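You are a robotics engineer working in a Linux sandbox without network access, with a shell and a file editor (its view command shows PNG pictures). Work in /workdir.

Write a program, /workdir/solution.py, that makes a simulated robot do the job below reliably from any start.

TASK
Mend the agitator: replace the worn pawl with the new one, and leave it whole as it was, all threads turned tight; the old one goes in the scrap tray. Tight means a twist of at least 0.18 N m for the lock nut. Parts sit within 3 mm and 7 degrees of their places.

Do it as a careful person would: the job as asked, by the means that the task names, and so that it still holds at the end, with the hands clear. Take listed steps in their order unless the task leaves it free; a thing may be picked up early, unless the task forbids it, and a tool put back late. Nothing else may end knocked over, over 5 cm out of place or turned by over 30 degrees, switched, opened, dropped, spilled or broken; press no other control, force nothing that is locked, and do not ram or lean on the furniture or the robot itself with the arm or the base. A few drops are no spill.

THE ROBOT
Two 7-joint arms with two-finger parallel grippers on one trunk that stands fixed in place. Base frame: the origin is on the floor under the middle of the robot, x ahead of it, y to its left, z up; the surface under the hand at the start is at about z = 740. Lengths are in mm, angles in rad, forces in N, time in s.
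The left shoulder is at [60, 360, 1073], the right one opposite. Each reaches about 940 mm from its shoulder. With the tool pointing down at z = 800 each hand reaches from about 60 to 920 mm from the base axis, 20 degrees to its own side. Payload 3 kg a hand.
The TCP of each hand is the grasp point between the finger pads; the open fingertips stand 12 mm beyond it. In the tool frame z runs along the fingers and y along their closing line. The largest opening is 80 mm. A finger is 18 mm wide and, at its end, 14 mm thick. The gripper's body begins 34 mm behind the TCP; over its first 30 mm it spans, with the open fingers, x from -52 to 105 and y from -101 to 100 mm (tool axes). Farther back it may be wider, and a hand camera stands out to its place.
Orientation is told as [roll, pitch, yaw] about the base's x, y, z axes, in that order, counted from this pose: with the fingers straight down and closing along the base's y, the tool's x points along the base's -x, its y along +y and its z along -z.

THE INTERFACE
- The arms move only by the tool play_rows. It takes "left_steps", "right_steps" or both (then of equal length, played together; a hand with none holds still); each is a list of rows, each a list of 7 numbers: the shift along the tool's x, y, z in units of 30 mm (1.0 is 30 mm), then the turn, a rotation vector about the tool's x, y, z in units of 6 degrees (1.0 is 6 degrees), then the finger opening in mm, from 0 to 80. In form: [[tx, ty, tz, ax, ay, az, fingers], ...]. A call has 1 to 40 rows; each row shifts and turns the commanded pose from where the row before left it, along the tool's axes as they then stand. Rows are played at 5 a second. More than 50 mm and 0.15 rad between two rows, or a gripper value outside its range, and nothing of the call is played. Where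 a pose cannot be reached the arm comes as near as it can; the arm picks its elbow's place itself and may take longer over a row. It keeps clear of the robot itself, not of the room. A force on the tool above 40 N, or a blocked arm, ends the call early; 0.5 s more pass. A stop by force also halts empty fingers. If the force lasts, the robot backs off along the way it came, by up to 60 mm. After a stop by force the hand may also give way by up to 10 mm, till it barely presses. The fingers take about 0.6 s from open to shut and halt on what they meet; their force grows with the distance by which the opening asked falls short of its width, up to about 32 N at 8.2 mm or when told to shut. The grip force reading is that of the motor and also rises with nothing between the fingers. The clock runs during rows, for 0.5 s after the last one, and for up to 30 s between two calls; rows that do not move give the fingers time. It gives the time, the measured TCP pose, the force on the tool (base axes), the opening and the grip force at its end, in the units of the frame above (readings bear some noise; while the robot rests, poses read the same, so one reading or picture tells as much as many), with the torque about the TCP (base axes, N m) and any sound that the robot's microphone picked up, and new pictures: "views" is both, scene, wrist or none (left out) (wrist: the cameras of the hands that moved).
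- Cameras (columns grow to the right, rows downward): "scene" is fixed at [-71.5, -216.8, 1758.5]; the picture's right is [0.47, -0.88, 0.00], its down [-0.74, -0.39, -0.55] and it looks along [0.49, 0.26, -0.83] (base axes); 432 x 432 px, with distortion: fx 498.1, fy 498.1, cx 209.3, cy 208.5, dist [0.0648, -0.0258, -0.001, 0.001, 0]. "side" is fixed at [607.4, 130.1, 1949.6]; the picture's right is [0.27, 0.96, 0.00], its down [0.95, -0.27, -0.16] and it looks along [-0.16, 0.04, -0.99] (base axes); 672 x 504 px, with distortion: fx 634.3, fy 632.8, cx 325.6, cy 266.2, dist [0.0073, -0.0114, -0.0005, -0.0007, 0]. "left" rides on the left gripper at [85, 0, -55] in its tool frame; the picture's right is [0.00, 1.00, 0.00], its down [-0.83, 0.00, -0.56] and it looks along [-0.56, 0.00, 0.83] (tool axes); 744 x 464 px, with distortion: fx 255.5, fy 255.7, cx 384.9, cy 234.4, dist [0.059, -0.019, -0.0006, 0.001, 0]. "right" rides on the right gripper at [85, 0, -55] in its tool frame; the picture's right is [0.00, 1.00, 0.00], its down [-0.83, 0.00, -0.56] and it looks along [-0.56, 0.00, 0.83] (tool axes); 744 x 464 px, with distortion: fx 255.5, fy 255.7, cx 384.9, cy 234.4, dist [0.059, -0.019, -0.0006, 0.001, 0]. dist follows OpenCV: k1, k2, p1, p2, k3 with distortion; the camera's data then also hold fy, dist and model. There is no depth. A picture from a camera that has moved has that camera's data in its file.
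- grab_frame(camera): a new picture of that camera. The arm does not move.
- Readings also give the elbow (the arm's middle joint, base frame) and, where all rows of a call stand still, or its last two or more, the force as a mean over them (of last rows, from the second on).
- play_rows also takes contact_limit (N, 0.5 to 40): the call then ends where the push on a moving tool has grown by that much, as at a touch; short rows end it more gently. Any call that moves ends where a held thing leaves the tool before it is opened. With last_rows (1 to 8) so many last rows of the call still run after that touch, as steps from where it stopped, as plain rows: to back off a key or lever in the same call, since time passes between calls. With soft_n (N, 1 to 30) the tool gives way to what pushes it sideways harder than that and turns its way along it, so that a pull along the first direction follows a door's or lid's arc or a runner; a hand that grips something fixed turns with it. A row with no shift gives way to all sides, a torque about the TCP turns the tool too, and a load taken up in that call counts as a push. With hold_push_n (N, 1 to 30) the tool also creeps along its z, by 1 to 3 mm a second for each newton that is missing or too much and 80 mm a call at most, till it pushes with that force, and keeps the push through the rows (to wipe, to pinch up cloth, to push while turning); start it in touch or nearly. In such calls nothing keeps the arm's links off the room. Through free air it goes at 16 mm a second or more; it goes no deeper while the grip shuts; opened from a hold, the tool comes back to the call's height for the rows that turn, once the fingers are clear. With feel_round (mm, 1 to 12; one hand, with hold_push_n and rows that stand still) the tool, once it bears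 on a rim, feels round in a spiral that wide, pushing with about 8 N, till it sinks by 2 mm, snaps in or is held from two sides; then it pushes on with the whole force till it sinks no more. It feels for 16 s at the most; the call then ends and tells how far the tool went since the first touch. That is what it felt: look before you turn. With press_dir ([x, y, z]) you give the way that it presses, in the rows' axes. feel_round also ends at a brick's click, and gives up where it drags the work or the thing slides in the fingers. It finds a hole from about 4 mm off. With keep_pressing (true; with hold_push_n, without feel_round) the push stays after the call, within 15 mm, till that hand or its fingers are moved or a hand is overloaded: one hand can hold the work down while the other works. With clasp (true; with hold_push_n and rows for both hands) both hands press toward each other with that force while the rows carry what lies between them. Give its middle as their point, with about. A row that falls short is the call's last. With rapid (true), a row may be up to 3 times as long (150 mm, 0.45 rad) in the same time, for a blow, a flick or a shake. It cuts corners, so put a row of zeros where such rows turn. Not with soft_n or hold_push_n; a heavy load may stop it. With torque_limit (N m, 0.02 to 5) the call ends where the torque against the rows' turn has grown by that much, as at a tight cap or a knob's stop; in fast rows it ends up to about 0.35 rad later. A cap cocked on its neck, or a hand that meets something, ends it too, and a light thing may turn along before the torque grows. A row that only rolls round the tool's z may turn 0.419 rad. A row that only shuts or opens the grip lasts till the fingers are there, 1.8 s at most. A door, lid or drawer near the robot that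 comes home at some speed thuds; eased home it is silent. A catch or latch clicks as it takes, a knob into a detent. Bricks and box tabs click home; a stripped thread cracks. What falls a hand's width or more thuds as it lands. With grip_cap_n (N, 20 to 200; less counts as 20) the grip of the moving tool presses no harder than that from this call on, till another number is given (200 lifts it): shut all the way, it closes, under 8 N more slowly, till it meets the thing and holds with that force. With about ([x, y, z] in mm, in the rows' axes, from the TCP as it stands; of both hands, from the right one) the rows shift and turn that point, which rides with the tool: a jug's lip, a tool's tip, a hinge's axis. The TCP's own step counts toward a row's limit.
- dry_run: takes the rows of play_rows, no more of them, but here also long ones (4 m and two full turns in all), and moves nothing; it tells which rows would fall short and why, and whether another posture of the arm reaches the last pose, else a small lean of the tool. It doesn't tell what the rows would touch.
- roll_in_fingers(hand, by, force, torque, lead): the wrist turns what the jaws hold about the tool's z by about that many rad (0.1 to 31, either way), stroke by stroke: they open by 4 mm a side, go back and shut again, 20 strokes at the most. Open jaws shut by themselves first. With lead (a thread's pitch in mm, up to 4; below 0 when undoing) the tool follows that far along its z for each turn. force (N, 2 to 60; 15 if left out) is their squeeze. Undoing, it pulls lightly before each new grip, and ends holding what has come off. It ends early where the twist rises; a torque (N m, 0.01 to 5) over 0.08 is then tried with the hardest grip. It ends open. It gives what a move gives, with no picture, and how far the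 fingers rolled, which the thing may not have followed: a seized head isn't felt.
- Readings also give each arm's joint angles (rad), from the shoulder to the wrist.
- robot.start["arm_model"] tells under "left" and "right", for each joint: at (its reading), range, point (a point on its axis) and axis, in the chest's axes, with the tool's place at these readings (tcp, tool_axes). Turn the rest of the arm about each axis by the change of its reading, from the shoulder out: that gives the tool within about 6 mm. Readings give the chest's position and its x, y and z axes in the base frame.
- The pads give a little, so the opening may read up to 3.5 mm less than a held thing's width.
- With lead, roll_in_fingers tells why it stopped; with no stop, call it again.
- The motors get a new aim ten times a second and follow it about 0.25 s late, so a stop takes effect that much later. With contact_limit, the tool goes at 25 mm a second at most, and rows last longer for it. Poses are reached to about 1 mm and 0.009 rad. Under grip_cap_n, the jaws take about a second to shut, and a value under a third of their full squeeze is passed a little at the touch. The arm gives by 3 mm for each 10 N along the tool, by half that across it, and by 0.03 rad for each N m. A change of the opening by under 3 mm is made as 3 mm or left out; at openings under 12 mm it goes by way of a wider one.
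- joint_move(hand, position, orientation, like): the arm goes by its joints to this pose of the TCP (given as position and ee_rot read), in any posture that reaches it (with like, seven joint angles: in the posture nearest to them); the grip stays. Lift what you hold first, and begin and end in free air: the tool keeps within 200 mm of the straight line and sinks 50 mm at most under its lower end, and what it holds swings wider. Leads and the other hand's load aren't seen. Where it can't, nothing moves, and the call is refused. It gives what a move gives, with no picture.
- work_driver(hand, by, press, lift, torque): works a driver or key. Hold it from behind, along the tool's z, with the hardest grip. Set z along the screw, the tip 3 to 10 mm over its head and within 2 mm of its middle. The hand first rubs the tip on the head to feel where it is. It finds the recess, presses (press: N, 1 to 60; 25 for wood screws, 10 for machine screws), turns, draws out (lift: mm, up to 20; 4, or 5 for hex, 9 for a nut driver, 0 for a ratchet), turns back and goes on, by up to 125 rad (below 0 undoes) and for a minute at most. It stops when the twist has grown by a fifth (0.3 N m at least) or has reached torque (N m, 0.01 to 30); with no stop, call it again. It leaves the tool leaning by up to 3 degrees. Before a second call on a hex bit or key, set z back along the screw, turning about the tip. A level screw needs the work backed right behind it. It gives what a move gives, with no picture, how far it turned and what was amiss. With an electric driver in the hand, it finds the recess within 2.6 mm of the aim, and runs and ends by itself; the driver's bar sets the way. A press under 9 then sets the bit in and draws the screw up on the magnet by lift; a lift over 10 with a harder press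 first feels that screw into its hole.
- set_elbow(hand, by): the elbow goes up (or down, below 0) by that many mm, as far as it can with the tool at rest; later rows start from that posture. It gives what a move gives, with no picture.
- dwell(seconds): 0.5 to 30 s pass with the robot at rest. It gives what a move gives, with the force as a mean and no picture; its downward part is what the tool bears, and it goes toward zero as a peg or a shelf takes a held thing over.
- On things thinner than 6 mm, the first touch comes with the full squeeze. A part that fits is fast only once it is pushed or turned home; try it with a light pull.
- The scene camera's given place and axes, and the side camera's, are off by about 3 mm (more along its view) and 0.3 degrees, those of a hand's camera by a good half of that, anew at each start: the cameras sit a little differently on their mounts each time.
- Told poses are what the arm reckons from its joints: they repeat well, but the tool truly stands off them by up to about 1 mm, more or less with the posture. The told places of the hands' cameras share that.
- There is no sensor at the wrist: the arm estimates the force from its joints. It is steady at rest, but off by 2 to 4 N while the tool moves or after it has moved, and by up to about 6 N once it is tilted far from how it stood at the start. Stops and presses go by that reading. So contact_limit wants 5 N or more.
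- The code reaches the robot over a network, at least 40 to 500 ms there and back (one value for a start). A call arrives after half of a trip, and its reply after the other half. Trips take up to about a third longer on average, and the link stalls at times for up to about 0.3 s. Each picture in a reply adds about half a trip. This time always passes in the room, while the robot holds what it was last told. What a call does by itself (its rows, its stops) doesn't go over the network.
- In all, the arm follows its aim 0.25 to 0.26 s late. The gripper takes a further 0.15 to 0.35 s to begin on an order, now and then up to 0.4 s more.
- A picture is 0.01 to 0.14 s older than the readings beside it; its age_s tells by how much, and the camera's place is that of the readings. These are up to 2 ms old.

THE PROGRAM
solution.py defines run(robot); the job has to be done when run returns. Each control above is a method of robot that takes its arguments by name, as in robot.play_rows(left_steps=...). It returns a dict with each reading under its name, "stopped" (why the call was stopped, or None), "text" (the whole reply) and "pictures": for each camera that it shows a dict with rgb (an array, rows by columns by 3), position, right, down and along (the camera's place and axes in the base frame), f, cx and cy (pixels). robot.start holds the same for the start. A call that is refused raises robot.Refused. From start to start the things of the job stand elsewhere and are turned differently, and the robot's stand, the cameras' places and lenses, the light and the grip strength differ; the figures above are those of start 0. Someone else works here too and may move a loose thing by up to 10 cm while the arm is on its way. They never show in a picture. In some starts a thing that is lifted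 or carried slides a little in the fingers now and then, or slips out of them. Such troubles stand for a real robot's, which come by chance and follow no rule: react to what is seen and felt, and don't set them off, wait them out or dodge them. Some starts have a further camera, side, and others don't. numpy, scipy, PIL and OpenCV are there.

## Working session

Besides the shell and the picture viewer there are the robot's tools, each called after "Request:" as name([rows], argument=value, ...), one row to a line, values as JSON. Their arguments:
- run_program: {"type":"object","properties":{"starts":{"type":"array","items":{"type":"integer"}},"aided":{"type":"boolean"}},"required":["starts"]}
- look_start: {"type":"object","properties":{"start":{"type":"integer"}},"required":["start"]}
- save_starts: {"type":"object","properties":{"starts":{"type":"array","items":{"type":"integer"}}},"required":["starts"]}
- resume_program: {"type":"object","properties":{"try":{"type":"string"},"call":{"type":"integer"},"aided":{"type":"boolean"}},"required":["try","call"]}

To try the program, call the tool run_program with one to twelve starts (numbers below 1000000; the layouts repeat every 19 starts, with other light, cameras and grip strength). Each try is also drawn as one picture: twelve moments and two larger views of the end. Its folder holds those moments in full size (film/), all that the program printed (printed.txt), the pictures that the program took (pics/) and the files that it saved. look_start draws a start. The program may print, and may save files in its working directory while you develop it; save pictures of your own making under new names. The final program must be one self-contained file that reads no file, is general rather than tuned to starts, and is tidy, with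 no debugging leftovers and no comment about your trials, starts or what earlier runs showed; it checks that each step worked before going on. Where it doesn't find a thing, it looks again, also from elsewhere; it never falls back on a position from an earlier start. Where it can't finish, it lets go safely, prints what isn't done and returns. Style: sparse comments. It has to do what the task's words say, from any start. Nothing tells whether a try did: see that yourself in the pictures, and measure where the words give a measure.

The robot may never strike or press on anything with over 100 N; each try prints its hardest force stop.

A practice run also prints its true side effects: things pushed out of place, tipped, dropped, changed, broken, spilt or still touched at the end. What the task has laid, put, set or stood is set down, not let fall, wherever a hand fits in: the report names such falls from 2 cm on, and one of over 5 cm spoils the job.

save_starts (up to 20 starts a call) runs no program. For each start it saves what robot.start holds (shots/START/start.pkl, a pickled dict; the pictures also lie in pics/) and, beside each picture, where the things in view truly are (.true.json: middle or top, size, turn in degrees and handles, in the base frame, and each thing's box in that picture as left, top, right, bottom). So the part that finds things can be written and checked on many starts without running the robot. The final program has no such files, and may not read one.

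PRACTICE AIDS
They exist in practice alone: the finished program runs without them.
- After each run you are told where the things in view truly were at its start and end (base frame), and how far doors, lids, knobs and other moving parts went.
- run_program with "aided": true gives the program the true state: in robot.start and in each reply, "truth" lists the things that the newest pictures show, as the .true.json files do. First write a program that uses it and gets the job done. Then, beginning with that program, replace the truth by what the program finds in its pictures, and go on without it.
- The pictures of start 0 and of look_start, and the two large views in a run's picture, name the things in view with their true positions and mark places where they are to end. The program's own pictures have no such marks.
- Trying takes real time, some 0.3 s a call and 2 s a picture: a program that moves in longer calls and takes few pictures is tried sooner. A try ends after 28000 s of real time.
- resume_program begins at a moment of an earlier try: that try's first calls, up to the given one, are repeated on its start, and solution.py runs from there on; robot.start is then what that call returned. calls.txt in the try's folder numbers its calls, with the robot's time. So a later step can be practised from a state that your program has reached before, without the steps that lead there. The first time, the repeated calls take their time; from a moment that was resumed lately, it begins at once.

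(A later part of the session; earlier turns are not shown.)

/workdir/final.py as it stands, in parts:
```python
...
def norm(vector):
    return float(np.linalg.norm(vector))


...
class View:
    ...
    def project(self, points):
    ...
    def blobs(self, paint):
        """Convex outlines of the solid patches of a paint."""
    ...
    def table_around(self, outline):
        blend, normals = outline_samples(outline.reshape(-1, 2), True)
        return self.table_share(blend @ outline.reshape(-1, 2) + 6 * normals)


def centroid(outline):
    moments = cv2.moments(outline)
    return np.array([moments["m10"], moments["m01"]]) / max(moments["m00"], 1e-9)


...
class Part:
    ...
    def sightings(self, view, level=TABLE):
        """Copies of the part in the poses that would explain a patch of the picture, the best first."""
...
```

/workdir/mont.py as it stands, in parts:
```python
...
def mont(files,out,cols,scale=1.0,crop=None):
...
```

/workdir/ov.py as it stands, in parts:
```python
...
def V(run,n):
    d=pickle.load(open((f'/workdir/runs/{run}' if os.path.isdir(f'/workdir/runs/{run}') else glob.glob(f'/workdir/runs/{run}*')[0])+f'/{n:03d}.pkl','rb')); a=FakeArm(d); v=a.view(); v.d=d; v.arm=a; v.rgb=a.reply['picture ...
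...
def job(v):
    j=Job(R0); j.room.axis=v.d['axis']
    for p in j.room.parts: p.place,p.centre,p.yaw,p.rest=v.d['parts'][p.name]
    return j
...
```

```bash
cd /workdir && cat why.sh && ./why.sh 025 53 30 60 | cut -c1-220
```

```text
#!/bin/sh
# why.sh run start [before] [after] [match number]
f=$(ls -d /workdir/runs/$1_start$2)/log.txt
n=$(grep -n '^!!' $f | sed -n "${5:-1}p" | cut -d: -f1)
sed -n "$((n-${3:-8})),$((n+${4:-0}))p" $f | sed 's/; the commanded pose.*//; s/the force on the tool changed by as much as was asked/TOUCH/; s/  */ /g' | cut -c1-${W:-250}
 #208 580s l play [659.8 211.5 919.9] y90 l43 w45.6 F[-3.1 1.7 2.3] q[-0.1 0.4 0.2 2. 0.9 0.9 1. ] {'views': 'wrist'} 
 truth pawl retainer [660.0, 209.0, 877.0] -109.0 0
 pic 35 
 #209 583s l play [ 659.7 254.5 1024.4] y90 l43 w45.6 F[-3.1 1.4 1.3] q[-0.2 0.3 0.2 1.9 0.8 1.1 1.1] 
 #210 584s l play [ 659.6 254.3 1024.3] y90 l43 w45.6 F[-2.8 2.6 2.2] q[-0.2 0.3 0.2 1.9 0.8 1.1 1.1] {'views': 'wrist'} 
 pic 36 
* put_back DONE ['retainer'] t=584.5 (0.4cpu)
 #211 587s l play [ 659.8 254.2 1077.8] y90 l43 w79.7 F[-2.3 1.8 3.9] q[-0.2 0.2 0.2 1.9 0.8 1.2 1.2] 
 #212 588s l play [ 659.7 254.3 1100.1] y90 l43 w79.7 F[-4.1 2.7 3.7] q[-0.2 0.2 0.2 1.9 0.8 1.2 1.2] 
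 #213 591s l join [ 685.2 570. 1100.1] y-0 l0 w79.7 F[-0.1 3.7 1. ] q[-0.3 0.3 0. 1.5 -0. 1.3 -0.3] 
 #215 593s l play [ 684.4 569.1 1078.4] y0 l-0 w79.7 F[-1.5 2.7 1.4] q[-0.3 0.3 0. 1.6 -0. 1.2 -0.3] 
 #216 595s l play [685.3 570.3 961.6] y0 l-0 w79.7 F[0.4 3. 3.1] q[-0.3 0.4 0. 1.7 -0. 1. -0.3] 
 #217 596s l play [685.1 570.2 961. ] y0 l-0 w79.7 F[0.1 2.6 2.3] q[-0.3 0.4 0. 1.7 -0. 1. -0.3] {'views': 'wrist'} 
 pic 37 
 #218 598s l play [728.4 569.6 881.1] y0 l-0 w79.7 F[-1.6 2.2 1.7] q[-0.3 0.7 0. 1.6 -0. 0.9 -0.3] 
 #219 599s l play [728.2 569.6 881.4] y0 l-0 w79.7 F[-1.3 2.2 1.9] q[-0.3 0.7 0. 1.6 -0. 0.9 -0.3] {'views': 'wrist'} 
 pic 38 
 #220 601s l play [660. 570.2 864.4] y0 l-0 w79.7 F[-1.6 1.7 2.6] q[-0.4 0.5 0. 1.9 -0. 0.7 -0.3] 
 #221 602s l play [660. 570.2 864.1] y-0 l0 w79.7 F[-0.7 2.5 1.9] q[-0.3 0.5 0. 1.9 -0. 0.7 -0.3] {'views': 'wrist'} 
 pic 39 
* measure pics [38, 39] match 1.00 auger table [660.1 569.6 786.6] yaw 111 tilt 0 ERR [ 0.1 -0.4 0.6] -160 ttilt 0 (0.0cpu)
* inspect True left yaw 0 lean 0 auger table [660.1 569.6 786.6] yaw 111 tilt 0 ERR [ 0.1 -0.4 0.6] -160 ttilt 0 (0.2cpu)
 #222 604s l play [659.8 570.2 834.5] y-0 l0 w79.7 F[-1.1 2.3 2.1] q[-0.3 0.6 0. 1.9 -0. 0.7 -0.3] 
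 #223 605s l play [660.4 569.2 837.9] y-0 l0 w79.7 F[-0.6 1.7 1.7] q[-0.3 0.6 0. 1.9 -0. 0.7 -0.3] 
 #224 606s l play [660.2 569.3 834.1] y-0 l0 w79.7 F[-1.1 2.7 2.7] q[-0.3 0.6 0. 1.9 -0. 0.7 -0.3] 
 #225 608s l play [660.3 569.3 826.7] y-0 l0 w79.7 F[-0.7 2.1 3.2] q[-0.3 0.6 0. 1.9 -0. 0.7 -0.3] {'contact_limit': 6} 
 #226 610s l play [659.8 569.9 826.7] y0 l-0 w55.8 F[0.5 3.7 2.3] q[-0.4 0.6 0. 1.9 -0. 0.7 -0.3] 
* close_on True [-0.2 -0. 40.1] (0.0cpu)
 #228 612s l play [659.5 570. 857.1] y0 l0 w55.8 F[-1.2 2.4 0.1] q[-0.4 0.5 0. 1.9 -0. 0.7 -0.3] 
 #229 614s l play [660.9 483.3 902.5] y-0 l0 w1.2 F[-1.7 1.3 2.2] q[-0.2 0.4 0. 2. -0. 0.8 -0.2] stopped in row 4 (left hand): the held thing left the tool
!! travel Dropped the auger slipped out of the fingers
!! insert Dropped the auger slipped out of the fingers
!! put_back Dropped the auger slipped out of the fingers
 #230 616s l play [660.9 483.1 902.5] y0 l0 w66.0 F[-1.3 2. 3.3] q[-0.2 0.4 0. 2. -0. 0.8 -0.2] 
 #231 618s l play [660.9 483.2 942.7] y-0 l0 w66.0 F[-0.6 1.5 0.9] q[-0.2 0.3 0. 2. -0. 0.8 -0.2] 
 #233 620s l play [660.4 483.3 987.8] y0 l0 w80.0 F[-1.6 1.5 2.7] q[-0.2 0.3 0. 1.9 -0. 0.9 -0.2] 
 #234 621s l play [ 660.8 483.4 1009.8] y0 l-0 w80.0 F[-0.2 2.5 1.9] q[-0.2 0.3 0. 1.9 -0. 1. -0.2] 
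 #235 622s l play [ 660.9 483.4 1009.9] y0 l-0 w80.0 F[-0.2 2.3 2.2] q[-0.2 0.3 0. 1.9 -0. 1. -0.2] {'views': 'wrist'} 
 truth agitator auger [452.0, 717.0, 784.0] -151.0 121
 pic 40 
 #237 627s l play [ 661. 483.1 1010.2] y-90 l0 w80.0 F[-0.3 2.2 2.4] q[-0.4 0.3 0.2 1.9 -0.1 1. -1.7] 
 #238 628s l play [ 661.1 483. 1010.2] y-90 l0 w80.0 F[-0.3 2.1 2.5] q[-0.4 0.3 0.2 1.9 -0.1 1. -1.7] {'views': 'wrist'} 
 pic 41 
 #240 634s l play [ 661.3 483.1 1010.3] y90 l0 w80.0 F[-2.9 3.7 1.6] q[-0.1 0.3 -0.1 1.9 0. 1. 1.3] 
 #241 636s l play [ 661.3 483.1 1010.4] y90 l0 w80.0 F[-2.9 3.7 1.4] q[-0.1 0.3 -0.1 1.9 0. 1. 1.3] {'views': 'wrist'} 
 pic 42 
 #243 640s l play [ 540.7 469.6 1009.4] y-0 l-0 w80.0 F[-1.3 2.4 2.3] q[-0.1 -0.1 -0.1 2.3 -0. 0.9 -0.2] 
 #244 641s l play [ 539.8 469.4 1010.2] y-0 l-0 w80.0 F[-0.7 2. 3.2] q[-0.1 -0.1 -0.1 2.3 -0. 0.9 -0.2] {'views': 'wrist'} 
 pic 43 
 #246 644s l play [ 719.9 379.2 1009.6] y-40 l0 w80.0 F[-0.8 2.4 2.2] q[-0.1 0.4 0. 1.7 -0. 1.1 -0.7] 
 #247 646s l play [ 719.3 378.9 1009.7] y-40 l-0 w80.0 F[-1.7 1.8 2.8] q[-0.1 0.4 0. 1.7 -0. 1.1 -0.7] {'views': 'wrist'} 
 pic 44 
 #248 648s l play [ 719.6 379.5 1077.9] y-40 l-0 w80.0 F[0.2 4. 1.4] q[-0.1 0.3 0. 1.6 -0. 1.2 -0.7] 
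 #249 649s l play [ 719.9 378.7 1099.7] y-40 l0 w80.0 F[-1. 2.6 1.7] q[-0.1 0.3 0. 1.6 -0. 1.3 -0.7] 
 #250 652s l join [ 380.1 520.5 1150.1] y-0 l0 w80.0 F[-0.3 1. 0.6] q[-0.4 -0.6 -0. 2.5 -0. 1.3 -0.5] 
 #252 659s r play [ 511.1 208.7 1008.2] y0 l0 w79.4 F[-1.3 -0.1 0.3] q[ 0.4 0.8 0.7 1.3 -0.5 1.3 1.1] 
 #253 660s r play [ 510.8 208.8 1008.4] y-0 l0 w79.4 F[-1.7 1.1 -0.3] q[ 0.4 0.8 0.7 1.3 -0.5 1.3 1.1] {'views': 'wrist'} 
 pic 45 
 #254 662s r play [ 511.2 208.4 1077.8] y-0 l0 w79.4 F[-0.1 0.8 -1. ] q[ 0.4 0.7 0.7 1.2 -0.5 1.4 1.1] 
 #255 663s r play [ 510.8 208.8 1099.7] y-0 l0 w79.4 F[-0.4 1.1 -1. ] q[ 0.5 0.7 0.7 1.1 -0.5 1.5 1.1] 
 #256 667s r join [ 380.1 -520.3 1149.7] y0 l0 w79.4 F[0.7 1.4 0.3] q[-0.4 -0.6 -0. 2.5 -0. 1.3 -0.5] 
 #258 673s l play [ 540.3 -51.8 1010.9] y-0 l0 w80.0 F[-1.8 2.2 -0.4] q[ 0. 0.4 0.8 1.8 -0.3 1.1 0.9] 
 #259 674s l play [ 540.5 -50.8 1010.8] y-0 l0 w80.0 F[-0.5 1.7 1.3] q[ 0. 0.4 0.8 1.8 -0.3 1.1 0.9] {'views': 'wrist'} 
 pic 46 
 #261 678s l play [ 720.5 39.2 1010.9] y40 l0 w80.0 F[-1.5 1.6 0.5] q[ 0.1 0.7 0.5 1.3 -0.3 1.2 1.3] 
 #262 679s l play [ 720.5 39.6 1010.6] y40 l-0 w80.0 F[-0.2 2.3 1.8] q[ 0.1 0.7 0.5 1.3 -0.3 1.2 1.3] {'views': 'wrist'} 
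 pic 47 
 #263 681s l play [ 720.5 40.2 1078.1] y40 l-0 w80.0 F[-1.5 1. 2.3] q[ 0.1 0.7 0.5 1.1 -0.3 1.4 1.3] 
 #264 682s l play [ 719.6 39.5 1100.6] y40 l-0 w80.0 F[0. 2.4 2.4] q[ 0.1 0.7 0.5 1.1 -0.3 1.5 1.3] 
 #265 685s l join [ 379.3 519.7 1149.8] y0 l-0 w80.0 F[-0.3 1.1 2.3] q[-0.4 -0.6 -0. 2.5 -0. 1.3 -0.5] 
 #267 692s r play [ 801.6 -122.2 1011.9] y-0 l0 w79.4 F[-1.1 0.9 0. ] q[ 0.2 0.9 0.3 0.8 -0.3 1.4 0.4] 
 #268 693s r play [ 801.4 -122.3 1010.6] y-0 l-0 w79.4 F[-0.2 0.1 0.2] q[ 0.2 0.9 0.3 0.9 -0.3 1.4 0.4] {'views': 'wrist'} 
 pic 48 
 #269 694s r play [ 801.3 -122.9 1056.5] y-0 l-0 w79.4 F[-0.2 1.2 -0.5] q[ 0.2 1. 0.3 0.7 -0.3 1.5 0.4] 
 #270 696s r play [ 771.5 -131. 1098.5] y-0 l-0 w79.4 F[-0.6 0.7 -0.6] q[ 0.1 0.7 0.3 0.9 -0.2 1.5 0.4] 
 #271 700s r join [ 379.3 -520. 1150.4] y0 l-0 w79.4 F[0.3 0.3 1.2] q[-0.4 -0.6 -0. 2.5 -0. 1.3 -0.5] 
* search DONE False ['auger'] t=699.5 (1.2cpu)
* recover DONE ['auger'] t=699.5 (1.2cpu)
 #274 706s l play [727.8 208.9 979.1] y0 l0 w80.0 F[-1.4 2.8 3.4] q[-0.1 0.5 0.3 1.6 -0.2 1.1 0.3] 
 #275 707s l play [727.8 209.2 979.1] y0 l0 w80.0 F[-1. 2.3 1. ] q[-0.1 0.5 0.3 1.6 -0.2 1.1 0.3] {'views': 'wrist'} 
 pic 49 
 #276 709s l play [659. 209.6 960.6] y0 l-0 w80.0 F[-2.4 2.3 2.8] q[-0.1 0.3 0.4 1.9 -0.1 0.9 0.3] 
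 #277 710s l play [659.3 209.4 960.8] y0 l0 w80.0 F[-2. 1.6 2.3] q[-0.1 0.3 0.4 1.9 -0.1 0.9 0.3] {'views': 'wrist'} 
 pic 50 
* measure pics [49, 50] match 0.86 auger seat [660.1 209.3 882.7] yaw 0 tilt 0 ERR [ 208.1 -507.7 98.7] 151 ttilt 121 (0.0cpu)
* inspect True left yaw 0 lean 0 auger seat [659.9 209.5 883. ] yaw 0 tilt 0 ERR [ 207.9 -507.5 99. ] 151 ttilt 121 (0.2cpu)
 #278 712s l play [660. 209.9 930.9] y0 l0 w80.0 F[1. 4. 2.9] q[-0.1 0.4 0.4 1.9 -0.2 0.8 0.4] 
 #279 713s l play [659.2 208.9 922.8] y0 l0 w80.0 F[-0.8 1.3 5.1] q[-0.1 0.4 0.4 1.9 -0.2 0.8 0.4] {'contact_limit': 6} 
 #280 716s l play [659.4 209.8 923. ] y-0 l-0 w7.8 F[-3.6 4. 2. ] q[-0.1 0.4 0.4 1.9 -0.2 0.8 0.4] 
 #281 718s l play [660.1 208.6 922.7] y-0 l-0 w80.0 F[1. 0.9 0.7] q[-0.1 0.4 0.4 1.9 -0.2 0.8 0.4] 
 #282 719s l play [660.2 209.3 960.6] y-0 l-0 w80.0 F[-1.3 2.1 1.4] q[-0.1 0.4 0.4 1.9 -0.2 0.9 0.4] 
```

View /workdir/runs/025_start53/film.png

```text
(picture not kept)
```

```bash
cd /workdir && cat ov.py | head -120 && cat mont.py | head -30
```

```text
import pickle,os,glob,sys
exec(open('/workdir/final.py').read())
from mont import mont
np.set_printoptions(precision=2,suppress=True,linewidth=200)
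class FakeArm(Arm):
    def __init__(s,d):
        s.side=d['side']; s.position=d['p']; s.axes=d['R']; s.width=d['w']; s.mount=d['mount']; s.table_colour=d['table']; s.calibrated=True; s.load=None
        pic=dict(d['pic']); pic['rgb']=cv2.imdecode(pic['png'],1); s.reply={'pictures':{s.side:pic}}
def V(run,n):
    d=pickle.load(open((f'/workdir/runs/{run}' if os.path.isdir(f'/workdir/runs/{run}') else glob.glob(f'/workdir/runs/{run}*')[0])+f'/{n:03d}.pkl','rb')); a=FakeArm(d); v=a.view(); v.d=d; v.arm=a; v.rgb=a.reply['pictures'][a.side]['rgb']; return v
class R0: start=pickle.load(open('/workdir/shots/0/start.pkl','rb'))
def job(v):
    j=Job(R0); j.room.axis=v.d['axis']
    for p in j.room.parts: p.place,p.centre,p.yaw,p.rest=v.d['parts'][p.name]
    return j
def draw(v,bodies,half=60,s=3,c=None,gamma=.7):
    im=v.rgb[:,:,::-1].copy(); im=(255*(im/255)**gamma).astype(np.uint8)
    im=cv2.resize(im,None,fx=s,fy=s,interpolation=cv2.INTER_CUBIC)
    for b in bodies: cv2.polylines(im,[(((v.silhouette(b)+.5)*s-.5)*8).round().astype(np.int32)],True,(255,0,255),1,cv2.LINE_AA,3)
    u,w=(v.project(np.concatenate(bodies).mean(0) if c is None else c)*s).astype(int); im=cv2.copyMakeBorder(im,half*s,half*s,half*s,half*s,0)
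    return im[w:w+2*half*s,u:u+2*half*s]
def sheet(run,ns,out='v/a.png',cols=3,scale=.6):
    ims=[]
    for n in ns:
        im=V(run,n).rgb[:,:,::-1].copy(); cv2.putText(im,str(n),(6,26),0,.9,(0,255,255),2); ims.append(im)
    mont(ims,out,cols,scale)
def replay(run, n, start=None):
    """Job with the room as after picture n."""
    if start is not None: R0.start=pickle.load(open(f'/workdir/shots/{start}/start.pkl','rb'))
    v=V(run,n); j=job(v)
    for k in range(1,n+1):
        w=V(run,k)
        for p in j.room.parts: p.place,p.centre,p.yaw,p.rest=w.d['parts'][p.name]
        if w.d['axis'] is None:
            for p in j.room.parts: p.place,p.centre,p.yaw,p.rest=V(run,8).d['parts'][p.name]
        w.hide(j.room.axis + rings((112, 14), (58, 150), (20, SHAFT_TOP - TABLE))); j.room.mark(w)
    for a in j.arms: j.room.mark(a.first_view)
    return j
def roommap(j,out='v/a.png'):
    im=np.dstack([j.room.bare*255,j.room.explained*128,(j.room.from_tall<0)*255]).astype(np.uint8)[::-1,::-1]
    cv2.imwrite(out,cv2.resize(im,None,fx=4,fy=4,interpolation=cv2.INTER_NEAREST))
def why(j,g):
    arm=g.arm; pts=hand_points(g.opening); out=[]
    for pos in [g.position]+g.lookouts():
        q,e=arm.chain.solve(pos,g.axes)
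        fr=''
        if q is not None:
            b=arm.chain.forearm(q); gaps=np.array([np.maximum(d,b[:,2]-t) for d,t in j.room.obstacles(b)])-FOREARM; k=np.unravel_index(gaps.argmin(),gaps.shape); fr=f'fore {gaps.min():.0f}(o{k[0]} b{k[1]})'
        P=pos+pts@g.axes.T; gaps=np.array([np.maximum(d,P[:,2]-t) for d,t in j.room.obstacles(P,[g.part],g.part.place!="seat")]); k=np.unravel_index(gaps.argmin(),gaps.shape)
        out.append(f'hand {gaps.min():.0f}(o{k[0]} {pts[k[1]].round()}) ease {e:.2f} {fr}')
    print(arm.side,round(g.yaw),g.lean,' | '.join(out))
def last(run): return len(glob.glob(f'/workdir/runs/{run}/*.pkl'))
import sys,cv2,numpy as np
def mont(files,out,cols,scale=1.0,crop=None):
    ims=[]
    for f in files:
        im=cv2.imread(f) if isinstance(f,str) else f
        if crop: im=im[crop[1]:crop[3],crop[0]:crop[2]]
        if scale!=1: im=cv2.resize(im,None,fx=scale,fy=scale,interpolation=cv2.INTER_CUBIC if scale>1 else cv2.INTER_AREA)
        ims.append(im)
    h=max(i.shape[0] for i in ims);w=max(i.shape[1] for i in ims)
    rows=(len(ims)+cols-1)//cols
    M=np.zeros((rows*h,cols*w,3),np.uint8)
    for k,i in enumerate(ims): M[k//cols*h:k//cols*h+i.shape[0],k%cols*w:k%cols*w+i.shape[1]]=i
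    cv2.imwrite(out,M)
```

```bash
cd /workdir && cat > t1.py <<'E'
from ov import *
run='025_start53'
ims=[]
for n in (40,41,42,43):
    v=V(run,n); j=job(v); p=j.auger; p.tumbled=True
    im=v.rgb[:,:,::-1].copy()
    c=v.project(np.array([452,717,784.]))
    print(n,c,[ (s.centre.round(),round(s.yaw)) for s in p.sightings(v)])
    for o in v.blobs('white'):
        if norm(centroid(o)-c)<50:
            print('  blob',centroid(o).round(),cv2.contourArea(o),v.table_around(o)); cv2.polylines(im,[o.astype(np.int32)],True,(255,0,255),1)
    cv2.putText(im,str(n),(6,26),0,.9,(0,255,255),2); ims.append(im)
mont(ims,'v/a.png',2,1)
E
python t1.py
```

```text
40 [ 731.99 -156.19] []
41 [  44.59 -223.02] []
42 [514.39 300.18] []
43 [663.62  50.95] [(array([460., 731., 786.]), 111), (array([464., 713., 784.]), 310)]
  blob [673.  55.] 14056.5 0.54375
```

View /workdir/v/a.png

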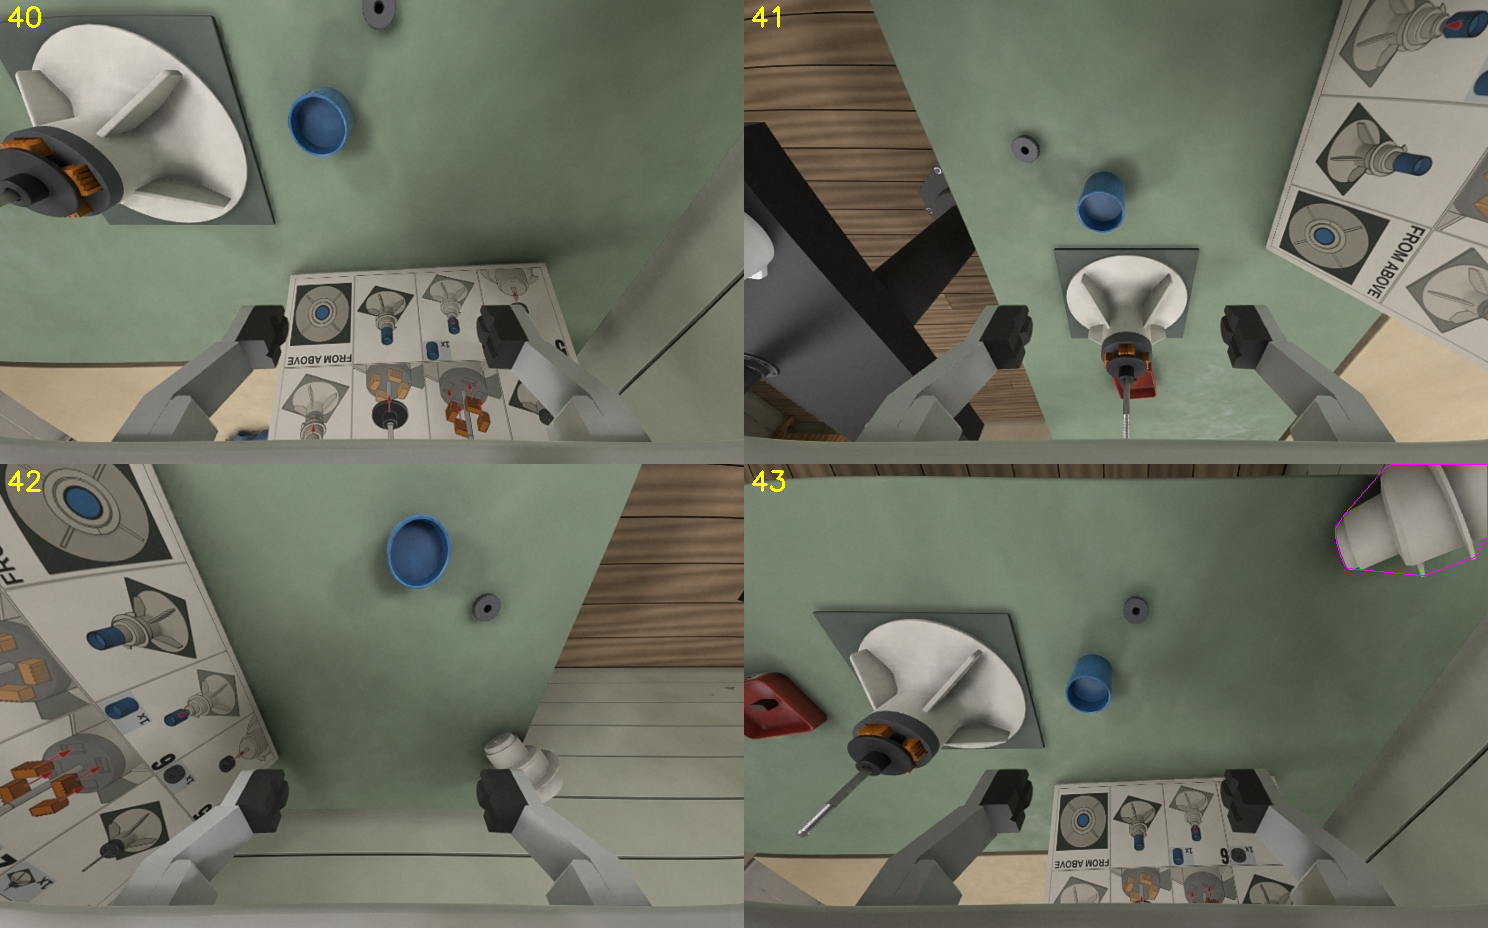

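```bash
cd /workdir && cat toss.py plan.py && cat dev.py && cat tossum.py nom.py slips.py
```

```text
def toss(job, part, grips, rng):
    grip = job.take(part, grips); arm = grip.arm
    t = TRUTH.get(NAMES[part.name])
    log(f'TAKEN {part.name} ttilt {t[2]} yawerr {wrap(part.yaw - t[1]):.0f} t={NOW[0]:.0f}')
    side = arm.sign
    for k in range(40):
        spots = job.room.free_spots(part, job.room.axis + [rng.uniform(-120, 60), side * rng.uniform(170, 330), 0])
        spot = spots[rng.integers(min(12, len(spots)))]
        axes = hand_pose(rng.uniform(-180, 180), rng.choice([-45, 70, 70, 0]))
        tip = angle_between(axes, turn('z', yaw_of(axes) - yaw_of(arm.axes)) @ arm.axes)
        h = rng.choice([25, 60, 120]) if tip > 55 else rng.choice([100, 160])
        pos = job.standing_pose(arm, spot, axes) + h * UP
        room, ease = job.rate(arm, [pos], axes, arm.points(np.zeros(3), np.eye(3)))
        if room > 15 and ease > .3 and (tip > 55 or k > 12 or rng.random() < .15):
            try: job.travel(arm, pos, axes); break
            except Unreachable: pass
    part.centre = arm.position + arm.axes @ arm.load_offset
    arm.fingers(min(80, arm.load_width + 22)); job.robot.dwell(seconds=2)
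    log(f'TOSS {part.name} h={h} tip={tip:.0f} t={NOW[0]:.0f}')
    job.recover(arm, part)

def tosses(job, part, grips, rng, n):
    try:
        for _ in range(n):
            job.carry_out(lambda: toss(job, part, grips, rng))
        def last():
            grip = job.take(part, grips); t = TRUTH.get(NAMES[part.name])
            log(f'TAKEN {part.name} ttilt {t[2]} yawerr {wrap(part.yaw - t[1]):.0f} t={NOW[0]:.0f}')
            job.put_on_table(grip.arm, grip.yaw, grip.lean, job.room.axis + [-40, 300 * grip.arm.sign, 0], lambda laid: job.best_grip(grips(laid), 12, .2))
        job.carry_out(last)
    except Failed as e:
        t = TRUTH.get(NAMES[part.name])
        log(f'GAVEUP {part.name}: {e} truth {np.array(t[0]) - job.room.axis} ttilt {t[2]} t={NOW[0]:.0f}')
        job.withdraw()
        if part.place != 'table': part.place = 'tray'

def run(robot):
    try:
        job = Job(Spy(robot)); rng = np.random.default_rng(int(abs(robot.start['left_position'][0] * 1000 + robot.start['right_position'][1] * 10)) + SEED)
        job.survey()
        if PLAN.get('new pawl'):
            job.new.seat = Seat(job.room.axis + [0, 26, 118], 90, job.left, hand_pose(-90 + rng.uniform(-90, 200), -35))
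            tosses(job, job.new, lambda p: [job.pocket_grip(job.left, p)], rng, PLAN['new pawl'])
        for part in job.stack:
            if not any(PLAN.get(p.name) for p in job.stack[job.stack.index(part):]): break
            job.carry_out(lambda: job.take_off(part))
            if PLAN.get(part.name): tosses(job, part, job.round_grips, rng, PLAN[part.name])
    except Exception:
        log(traceback.format_exc()); print('CRASH', traceback.format_exc()[-100:])
PLAN={'new pawl':3,'cap':2,'lock nut':2}; SEED=1


# ---- development logging ----
import pickle, traceback, time, os
np.set_printoptions(suppress=True, precision=1, linewidth=220)
LOG = open('log.txt', 'w')
def log(*a): print(*a, file=LOG, flush=True)
TRUTH, COUNT, JOB, NOW = {}, [0], [None], [0]
NAMES = {'cap': 'softener cap', 'lock nut': 'lock nut', 'auger': 'agitator auger', 'retainer': 'pawl retainer', 'worn pawl': 'worn pawl', 'new pawl': 'new pawl', 'scrap tray': 'scrap tray'}
def extra(r): return ' | '.join(l for l in r['text'].split('\n') if l and not l.startswith(('left_', 'right_', 'chest', 't:', 'left joints', 'right joints', 'head pan', 'taken')))
def note(r):
    for t in r.get('truth') or []:
        if 'centre' not in t or t['name'] == 'ratchet pawl': continue
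        k = (t['centre'], t['yaw'], t['tilt'])
        if TRUTH.get(t['name']) != k: log('      truth', t['name'], *k)
        TRUTH[t['name']] = k
class Spy:
    def __init__(s, robot): s.r = robot; s.start = robot.start; s.Refused = robot.Refused; s.n = 0
    def __getattr__(s, name):
        def call(**kw):
            s.n += 1
            r = getattr(s.r, name)(**kw)
            side = kw.get('hand') or ('left' if 'left_steps' in kw else 'right')
            opts = {k: v for k, v in kw.items() if k not in ('left_steps', 'right_steps', 'hand', 'like', 'position', 'orientation', 'press_dir')}
            if name == 'dry_run':
                if 'fall short' in r['text']: log(f'  #{s.n} DRY', r['text'][:160])
            elif f'{side}_position' in r:
                NOW[0] = r['t']; R = Rotation.from_euler('xyz', r[f'{side}_ee_rot']).as_matrix() @ TOOL_DOWN
                log(f'  #{s.n} {r["t"]:.0f}s {side[0]} {name[:4]} {np.array(r[side+"_position"])} y{yaw_of(R):.0f} l{lean_of(R):.0f} w{r[side+"_gripper_width"]} F{np.array(r[side+"_force"])} q{np.array(r[side+"_joint angles"])}', opts or '', extra(r)[:230])
            if r.get('pictures'): note(r)
            return r
        return call
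_look = Arm.look
def look(s):
    v = _look(s); COUNT[0] += 1; pic = dict(s.reply['pictures'][s.side]); pic['png'] = cv2.imencode('.png', pic.pop('rgb'))[1]
    v.number = COUNT[0]
    load = s.load and dict(name=s.load.name, offset=s.load_offset, axes=s.load_axes)
    parts = {p.name: (p.place, p.centre, p.yaw, p.rest) for p in JOB[0].room.parts}
    pickle.dump(dict(pic=pic, side=s.side, p=s.position, R=s.axes, w=s.width, mount=s.mount, table=s.table_colour, truth=dict(TRUTH), load=load, parts=parts, axis=JOB[0].room.axis), open(f'{COUNT[0]:03d}.pkl', 'wb'))
    m = ''
    if s.load and NAMES[s.load.name] in TRUTH:
        t = TRUTH[NAMES[s.load.name]]; m = f'inhand err {s.axes.T @ (np.array(t[0]) - s.position) - s.load_offset} tilt {t[2]}'
    log(f'    pic {COUNT[0]}', m)
    return v
Arm.look = look
_fit = fit_outline
LAST = [None]
def fit_outline(*a, **k):
    LAST[0] = _fit(*a, **k); return LAST[0]
def wrapm(cls, name, show):
    f = getattr(cls, name)
    def g(s, *a, **k):
        t = time.process_time()
        try: r = f(s, *a, **k)
        except Exception as e:
            log('!!', name, type(e).__name__, e); raise
        m = show(s, a, r)
        if m is not None: log(f'* {name}', m, f'({time.process_time()-t:.1f}cpu)')
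        return r
    setattr(cls, name, g)
def versus(p):
    t = TRUTH.get(NAMES[p.name])
    return f'{p.name} {p.place} {p.centre} yaw {p.yaw:.0f}' + (f' ERR {p.centre - t[0]} {wrap(p.yaw - t[1]):.0f}' if t and p.centre is not None else '')
def tilt(p): return np.degrees(np.arccos(p.rest[2, 2]))
def versus(p):
    t = TRUTH.get(NAMES[p.name])
    return f'{p.name} {p.place} {p.centre} yaw {p.yaw:.0f} tilt {tilt(p):.0f}' + (f' ERR {p.centre - t[0]} {wrap(p.yaw - t[1]):.0f} ttilt {t[2]}' if t and p.centre is not None else '')
wrapm(Job, 'measure', lambda s, a, r: f'pics {[getattr(v,"number",0) for v in a[1]]} match {LAST[0][1]:.2f} ' + versus(a[0]))
wrapm(Job, 'find_teeth', lambda s, a, r: f'{s.new.examined} pic {a[0].number} ' + versus(s.new))
wrapm(Job, 'shows_socket', lambda s, a, r: f'{r} pic {a[0].number} ' + versus(s.cap))
wrapm(Job, 'examine', lambda s, a, r: f'{a[0].examined} tumbled {a[0].tumbled} pic {COUNT[0]} ' + versus(a[0]))
wrapm(Job, 'inspect', lambda s, a, r: f'{r} {a[0].arm.side} yaw {a[0].yaw:.0f} lean {a[0].lean} ' + versus(a[0].part))
wrapm(Job, 'close_on', lambda s, a, r: f'{r} {a[0].arm.load_offset}')
wrapm(Job, 'in_tray', lambda s, a, r: f'{r} pic {COUNT[0]}')
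for n in ('survey', 'find_worn', 'scrap_worn', 'fit_new', 'take_off', 'put_back', 'withdraw', 'search', 'relocate', 'put_on_table', 'insert', 'recover', 'miss', 'lay_in_tray', 'press_cap', 'screw_on'):
    wrapm(Job, n, lambda s, a, r: f'DONE {r if isinstance(r, (bool, np.bool_)) else ""} {[x.name for x in a if isinstance(x, Part)]} t={NOW[0]}')
wrapm(Job, 'travel', lambda s, a, r: None)
wrapm(Arm, 'swing', lambda s, a, r: None if r else f'REFUSED {a[0]}')
_track = Part.track
def track(s, *a):
    old = s.centre; _track(s, *a)
    if s.centre is not old and (old is None or apart(old, s.centre) > 6): log('* track', versus(s))
Part.track = track
_init = Job.__init__
def init(s, robot):
    JOB[0] = s; note(robot.start); _init(s, robot); log('mounts', s.left.mount, s.right.mount, s.left.calibrated, s.right.calibrated)
Job.__init__ = init
_run = run
def run(robot):
    try: _run(Spy(robot))
    except Exception:
        log(traceback.format_exc()); print('CRASH', traceback.format_exc()[-400:])
import glob,re,sys
for f in sorted(sum([glob.glob(f'runs/{r}*/log.txt') for r in sys.argv[1:]],[])):
    out=[]
    for l in open(f):
        if l.startswith('TOSS'): out.append('\n   '+l.split(' h=')[0][5:]+':')
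        m=re.match(r'\* examine (\w+) tumbled (\w+) pic (\d+) (.*?) (table|lost|seat) .* tilt (\d+)(?: ERR \[(.*?)\] (\S+) ttilt (\d+))?',l)
        if m and out:
            if m[5]=='lost': out.append(f'MISS@{m[3]}(t{m[9]})')
            elif m[1]=='False': out.append(f'?@{m[3]}')
            else:
                ok=abs(int(m[6])-int(m[9]))<20
                out.append(f'{m[6]}' if ok else f'WRONG{m[6]}/{m[9]}@{m[3]}')
        if l.startswith('* close_on False'): out.append('nogrip')
        if l.startswith('* relocate'): out.append('>')
        if l.startswith('* search DONE False'): out.append('notfound')
        if l.startswith('!! travel Unreach'): out.append('U')
        if 'left the tool' in l and l.startswith('  #'): out.append('slip')
        if 'passed its limit' in l or 'blocked' in l: out.append('FORCE')
        if l.startswith('TAKEN') and out: out.append('OK' if 'ttilt 0 ' in l and ('pawl' not in l or re.search(r'yawerr -?\d ',l)) else 'BAD '+l.strip())
        if l.startswith(('GAVEUP','Traceback')): out.append(l.strip()[:150])
    print(f[5:-8],' '.join(out).replace('\n  ',' |'))
import glob,re,sys
for f in sorted(sum([glob.glob(f'runs/{r}*/log.txt') for r in sys.argv[1:]],[])):
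    T=open(f).read(); L=T.split('\n')
    n=[int(x) for x in re.findall(r'  #(\d+) ',T)][-1]
    ev=[re.sub(r' the (left|right) hand could not get to','',l[3:])[:60] for l in L if l.startswith('!!')]
    ev=[e for i,e in enumerate(ev) if i==0 or e.split(' ',1)[1]!=ev[i-1].split(' ',1)[1]]
    print(f[5:-8],n,'sw',T.count(' join '),'miss',T.count('* miss'),'feel',T.count('feel_round'),'force',T.count('passed its limit')+T.count('blocked'),'reloc',T.count('* relocate'),*ev[:5],sep=' ')
import glob,re,sys,numpy as np
for f in sorted(sum([glob.glob(f'runs/{r}*/log.txt') for r in sys.argv[1:]],[])):
    L=open(f).read().split('\n'); A=None; tg=0; pg=None
    for i,l in enumerate(L):
        m=re.search(r'truth agitator base \[(.*?)\]',l)
        if m and A is None: A=np.array(eval(m[1]))*[1,1,0]+[0,0,740]
        m=re.match(r'  #\d+ (\d+)s \w \w+ \[(.*?)\]',l)
        if m: t=int(m[1]); p=np.array(m[2].split(),float)
        if l.startswith('* close_on True'): tg=t; pg=p
        if l.startswith('  #') and 'left the tool' in l:
            nm=next((re.search(r'Dropped the (.*) slipped',x)[1] for x in L[i:i+6] if 'Dropped the' in x),'?')
            key={'cap':'softener cap','auger':'agitator auger','retainer':'pawl retainer'}.get(nm,nm)
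            ts=[re.search(r'\[(.*?)\] \S+ (\d+)',x) for x in L[i:i+70] if x.startswith('      truth '+key)]
            land=f'{(np.array(eval(ts[0][1]))-A).round().astype(int)} t{ts[0][2]}' if ts else ''
            print(f[5:-8],nm,'at',(p-A).round().astype(int),f'{t-tg}s after, from',(pg-A).round().astype(int) if pg is not None else '','->',land)
```

```bash
cd /workdir && cat cover.py moved.py && python slips.py 2>&1 | tail -50
```

```text
from ov import *
from multiprocessing import Pool
import time
def one(a):
    run,n=a; st=int(run.split('start')[1]); j=replay(run,n,st); rng=np.random.default_rng(st); out=[]
    for p in j.stack: p.seat=Seat(at(j.room.axis,p.level),0,j.left,hand_pose())
    for k in range(40):
        p=[j.new,j.nut,j.retainer,j.cap][k%4]; old=p.place,p.centre,p.yaw,p.rest
        r=rng.choice([rng.uniform(109+p.radius*.7,150),rng.uniform(150,320)]); b=rng.uniform(-180,180); spot=j.room.axis+r*heading(b)
        p.rest=p.rests[rng.integers(len(p.rests))]; p.yaw=rng.uniform(-180,180); p.place='table'; p.centre=at(spot,TABLE+p.half_height)
        i=((spot[:2]-Room.CORNER)/10).round().astype(int)
        if j.room.from_edge[i[0],i[1]]>p.radius and all(apart(o.centre,spot)>o.radius+p.radius for o in j.room.standing([p]) if o.place=='table'):
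            if j.room.on_plate(p): p.centre[2]+=7
            t=time.process_time(); v=j.viewing_grip(p,0); g=j.best_grip(j.righting_grips(p)) or j.best_grip(j.plain_grips(p,j.arms))
            out.append((p.name,r<150,v is not None,g is not None,time.process_time()-t,round(r),round(b),round(np.degrees(np.arccos(p.rest[2,2]))),st))
        p.place,p.centre,p.yaw,p.rest=old
    return out
if __name__=='__main__':
    R=sum(Pool(os.cpu_count()).map(one,[(f'021_start{s}',20) for s in (0,1,2,3,7,8,9,10,13,14,16,18)]),[])
    for name in ('new pawl','lock nut','retainer','cap'):
        for near in (True,False):
            x=[r for r in R if r[0]==name and r[1]==near]
            print(name,near,len(x),'view %.2f grip %.2f cpu %.1f'%(np.mean([r[2] for r in x]),np.mean([r[3] for r in x]),max(r[4] for r in x)),[r[5:] for r in x if not r[3]][:9])
from ov import *
from multiprocessing import Pool
import time
def one(run):
    st=int(run.split('start')[1]); rng=np.random.default_rng(st); out=[]
    n=next((k for k in range(15,last(run)) if V(run,k).d['parts']['worn pawl'][0]=='tray'),None)
    if n is None: return []
    j=replay(run,n,st%19)
    for p in j.stack: p.seat=Seat(at(j.room.axis,p.level),0,j.left,hand_pose(90*(p==j.retainer),43*(p==j.retainer)))
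    for p in (j.new,j.retainer,j.auger,j.nut,j.cap):
        c0=p.centre; grips=(lambda q:[j.pocket_grip(j.right,q)]) if p==j.new else j.round_grips
        for k in range(8):
            spot=c0+rng.uniform(55,100)*heading(rng.uniform(0,360)); p.centre=spot
            i=((spot[:2]-Room.CORNER)/10).round().astype(int)
            if j.room.from_edge[i[0],i[1]]>p.radius+10 and not j.room.on_plate(p) and all(apart(o.centre,spot)>o.radius+p.radius+8 for o in j.room.standing([p]) if o.place=='table'):
                t=time.process_time(); w=j.best_grip(grips(p),8,.15); g=w or j.best_grip(j.plain_grips(p,j.arms))
                nb=min((round(apart(o.centre,spot)-o.radius-p.radius),o.name[:3]) for o in j.room.standing([p]))
                out.append((p.name,w is not None,g is not None,time.process_time()-t,st,tuple((spot-j.room.axis)[:2].round().astype(int).tolist()),round(j.room.from_tall[i[0],i[1]]-p.radius),nb))
        p.place='hand'
    return out
if __name__=='__main__':
    R=sum(Pool(2).map(one,[os.path.basename(f) for r in sys.argv[1:] for f in sorted(glob.glob(f'runs/{r}_*'))],1),[])
    for name in ('new pawl','retainer','auger','lock nut','cap'):
        x=[r for r in R if r[0]==name]
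        print(name,len(x),'wanted %.2f any %.2f cpu %.1f'%(np.mean([r[1] for r in x]),np.mean([r[2] for r in x]),max(r[3] for r in x)),[r[4:] for r in x if not r[2]][:8])
```

```bash
cd /workdir && ls runs | sed 's/_.*//' | uniq -c | tr '\n' ' '; python slips.py 00 01 02 2>&1 | tail -70; du -sh runs; df -h . | tail -1
```

```text
      1 002       1 003       1 004       1 005       1 006       8 007       1 008       1 009       1 011       1 012       1 013       2 014       1 015       1 016       1 017       4 018      12 019      12 020      12 021      12 022      12 023      12 024      12 025 018_start16 lock nut at [-13 169 187] 4s after, from [-32 440  13] -> 
018_start5 cap at [-30 196 130] 2s after, from [-41 270  43] -> 
018_start9 lock nut at [-19 210 167] 198s after, from [  0   0 202] -> 
019_start1 auger at [  0   1 243] 4s after, from [  0   1 182] -> 
019_start8 auger at [-48 214 250] 11s after, from [  0   0 183] -> [-49 174  46] t0
021_start1 auger at [-59 373 123] 2s after, from [-60 380  86] -> [-48 387  46] t0
021_start3 auger at [-39 392 117] 2s after, from [-50 501  85] -> [-51 465  46] t0
021_start7 new pawl at [-86  51 135] 4s after, from [-180  231   22] -> [-208   99    6] t90
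022_start25 new pawl at [-26 -86 229] 5s after, from [ -29 -154   22] -> [ -12 -242    6] t90
022_start25 cap at [-27 205  71] 3s after, from [-26 205  37] -> [-39 191  28] t90
022_start25 cap at [-26 439  71] 3s after, from [-25 438  39] -> [-32 446  28] t90
022_start25 cap at [-45 460  80] 5s after, from [-47 463  39] -> [-56 468  30] t0
022_start27 cap at [-67 338  75] 4s after, from [-50 332  39] -> [-84 374  29] t90
022_start27 lock nut at [-40 210 104] 198s after, from [  0   0 202] -> [ 24 128   9] t9
022_start34 new pawl at [ 30 451  25] 8s after, from [ 82 491  14] -> [ 37 446   6] t90
022_start34 new pawl at [-36 233  46] 10s after, from [-126  210   17] -> [-50 218   9] t180
023_start40 cap at [  0   1 277] 5s after, from [  0   0 224] -> [  0   0 213] t0
023_start43 cap at [-39 210 161] 7s after, from [  1   0 225] -> [-36 190  30] t0
023_start44 cap at [  0   0 276] 4s after, from [  0   0 224] -> [  0   0 213] t0
023_start45 cap at [-30 231 138] 8s after, from [  0   0 224] -> [-61 160  29] t90
024_start48 auger at [-56 292 162] 2s after, from [-71 369  86] -> [-115  328   46] t0
024_start48 cap at [-40 220 140] 1s after, from [-41 220  43] -> [-54 234  30] t0
024_start53 cap at [-31 210  84] 10s after, from [  0   0 225] -> [-32 192  30] t0
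024_start56 new pawl at [ -55 -159  359] 6s after, from [ -60 -247   22] -> [ -80 -155    6] t90
024_start56 new pawl at [-54 -91 133] 4s after, from [ -33 -348   22] -> [-125 -154    6] t90
024_start56 new pawl at [ -89 -202  346] 4s after, from [ -88 -201   22] -> [-150 -201   47] t97
025_start53 auger at [  1 273 162] 4s after, from [  0 360  87] -> [-208  507   44] t121
025_start57 new pawl at [-108 -274  360] 3s after, from [-108 -273   23] -> [-104 -340    6] t90
025_start58 lock nut at [-94 157 157] 196s after, from [ -1  -1 202] -> [-84 141   8] t0
025_start58 new pawl at [ -92 -218  119] 1s after, from [ -92 -218   23] -> [ -40 -212    6] t90
025_start60 retainer at [-76 199 122] 8s after, from [ -1   2 148] -> [-63 165  10] t0
025_start60 retainer at [165 -63 174] 2s after, from [166 -64  19] -> [161 -59  10] t0
5.5G	runs
/dev/vda        252G  7.1G   75G   9% /
```

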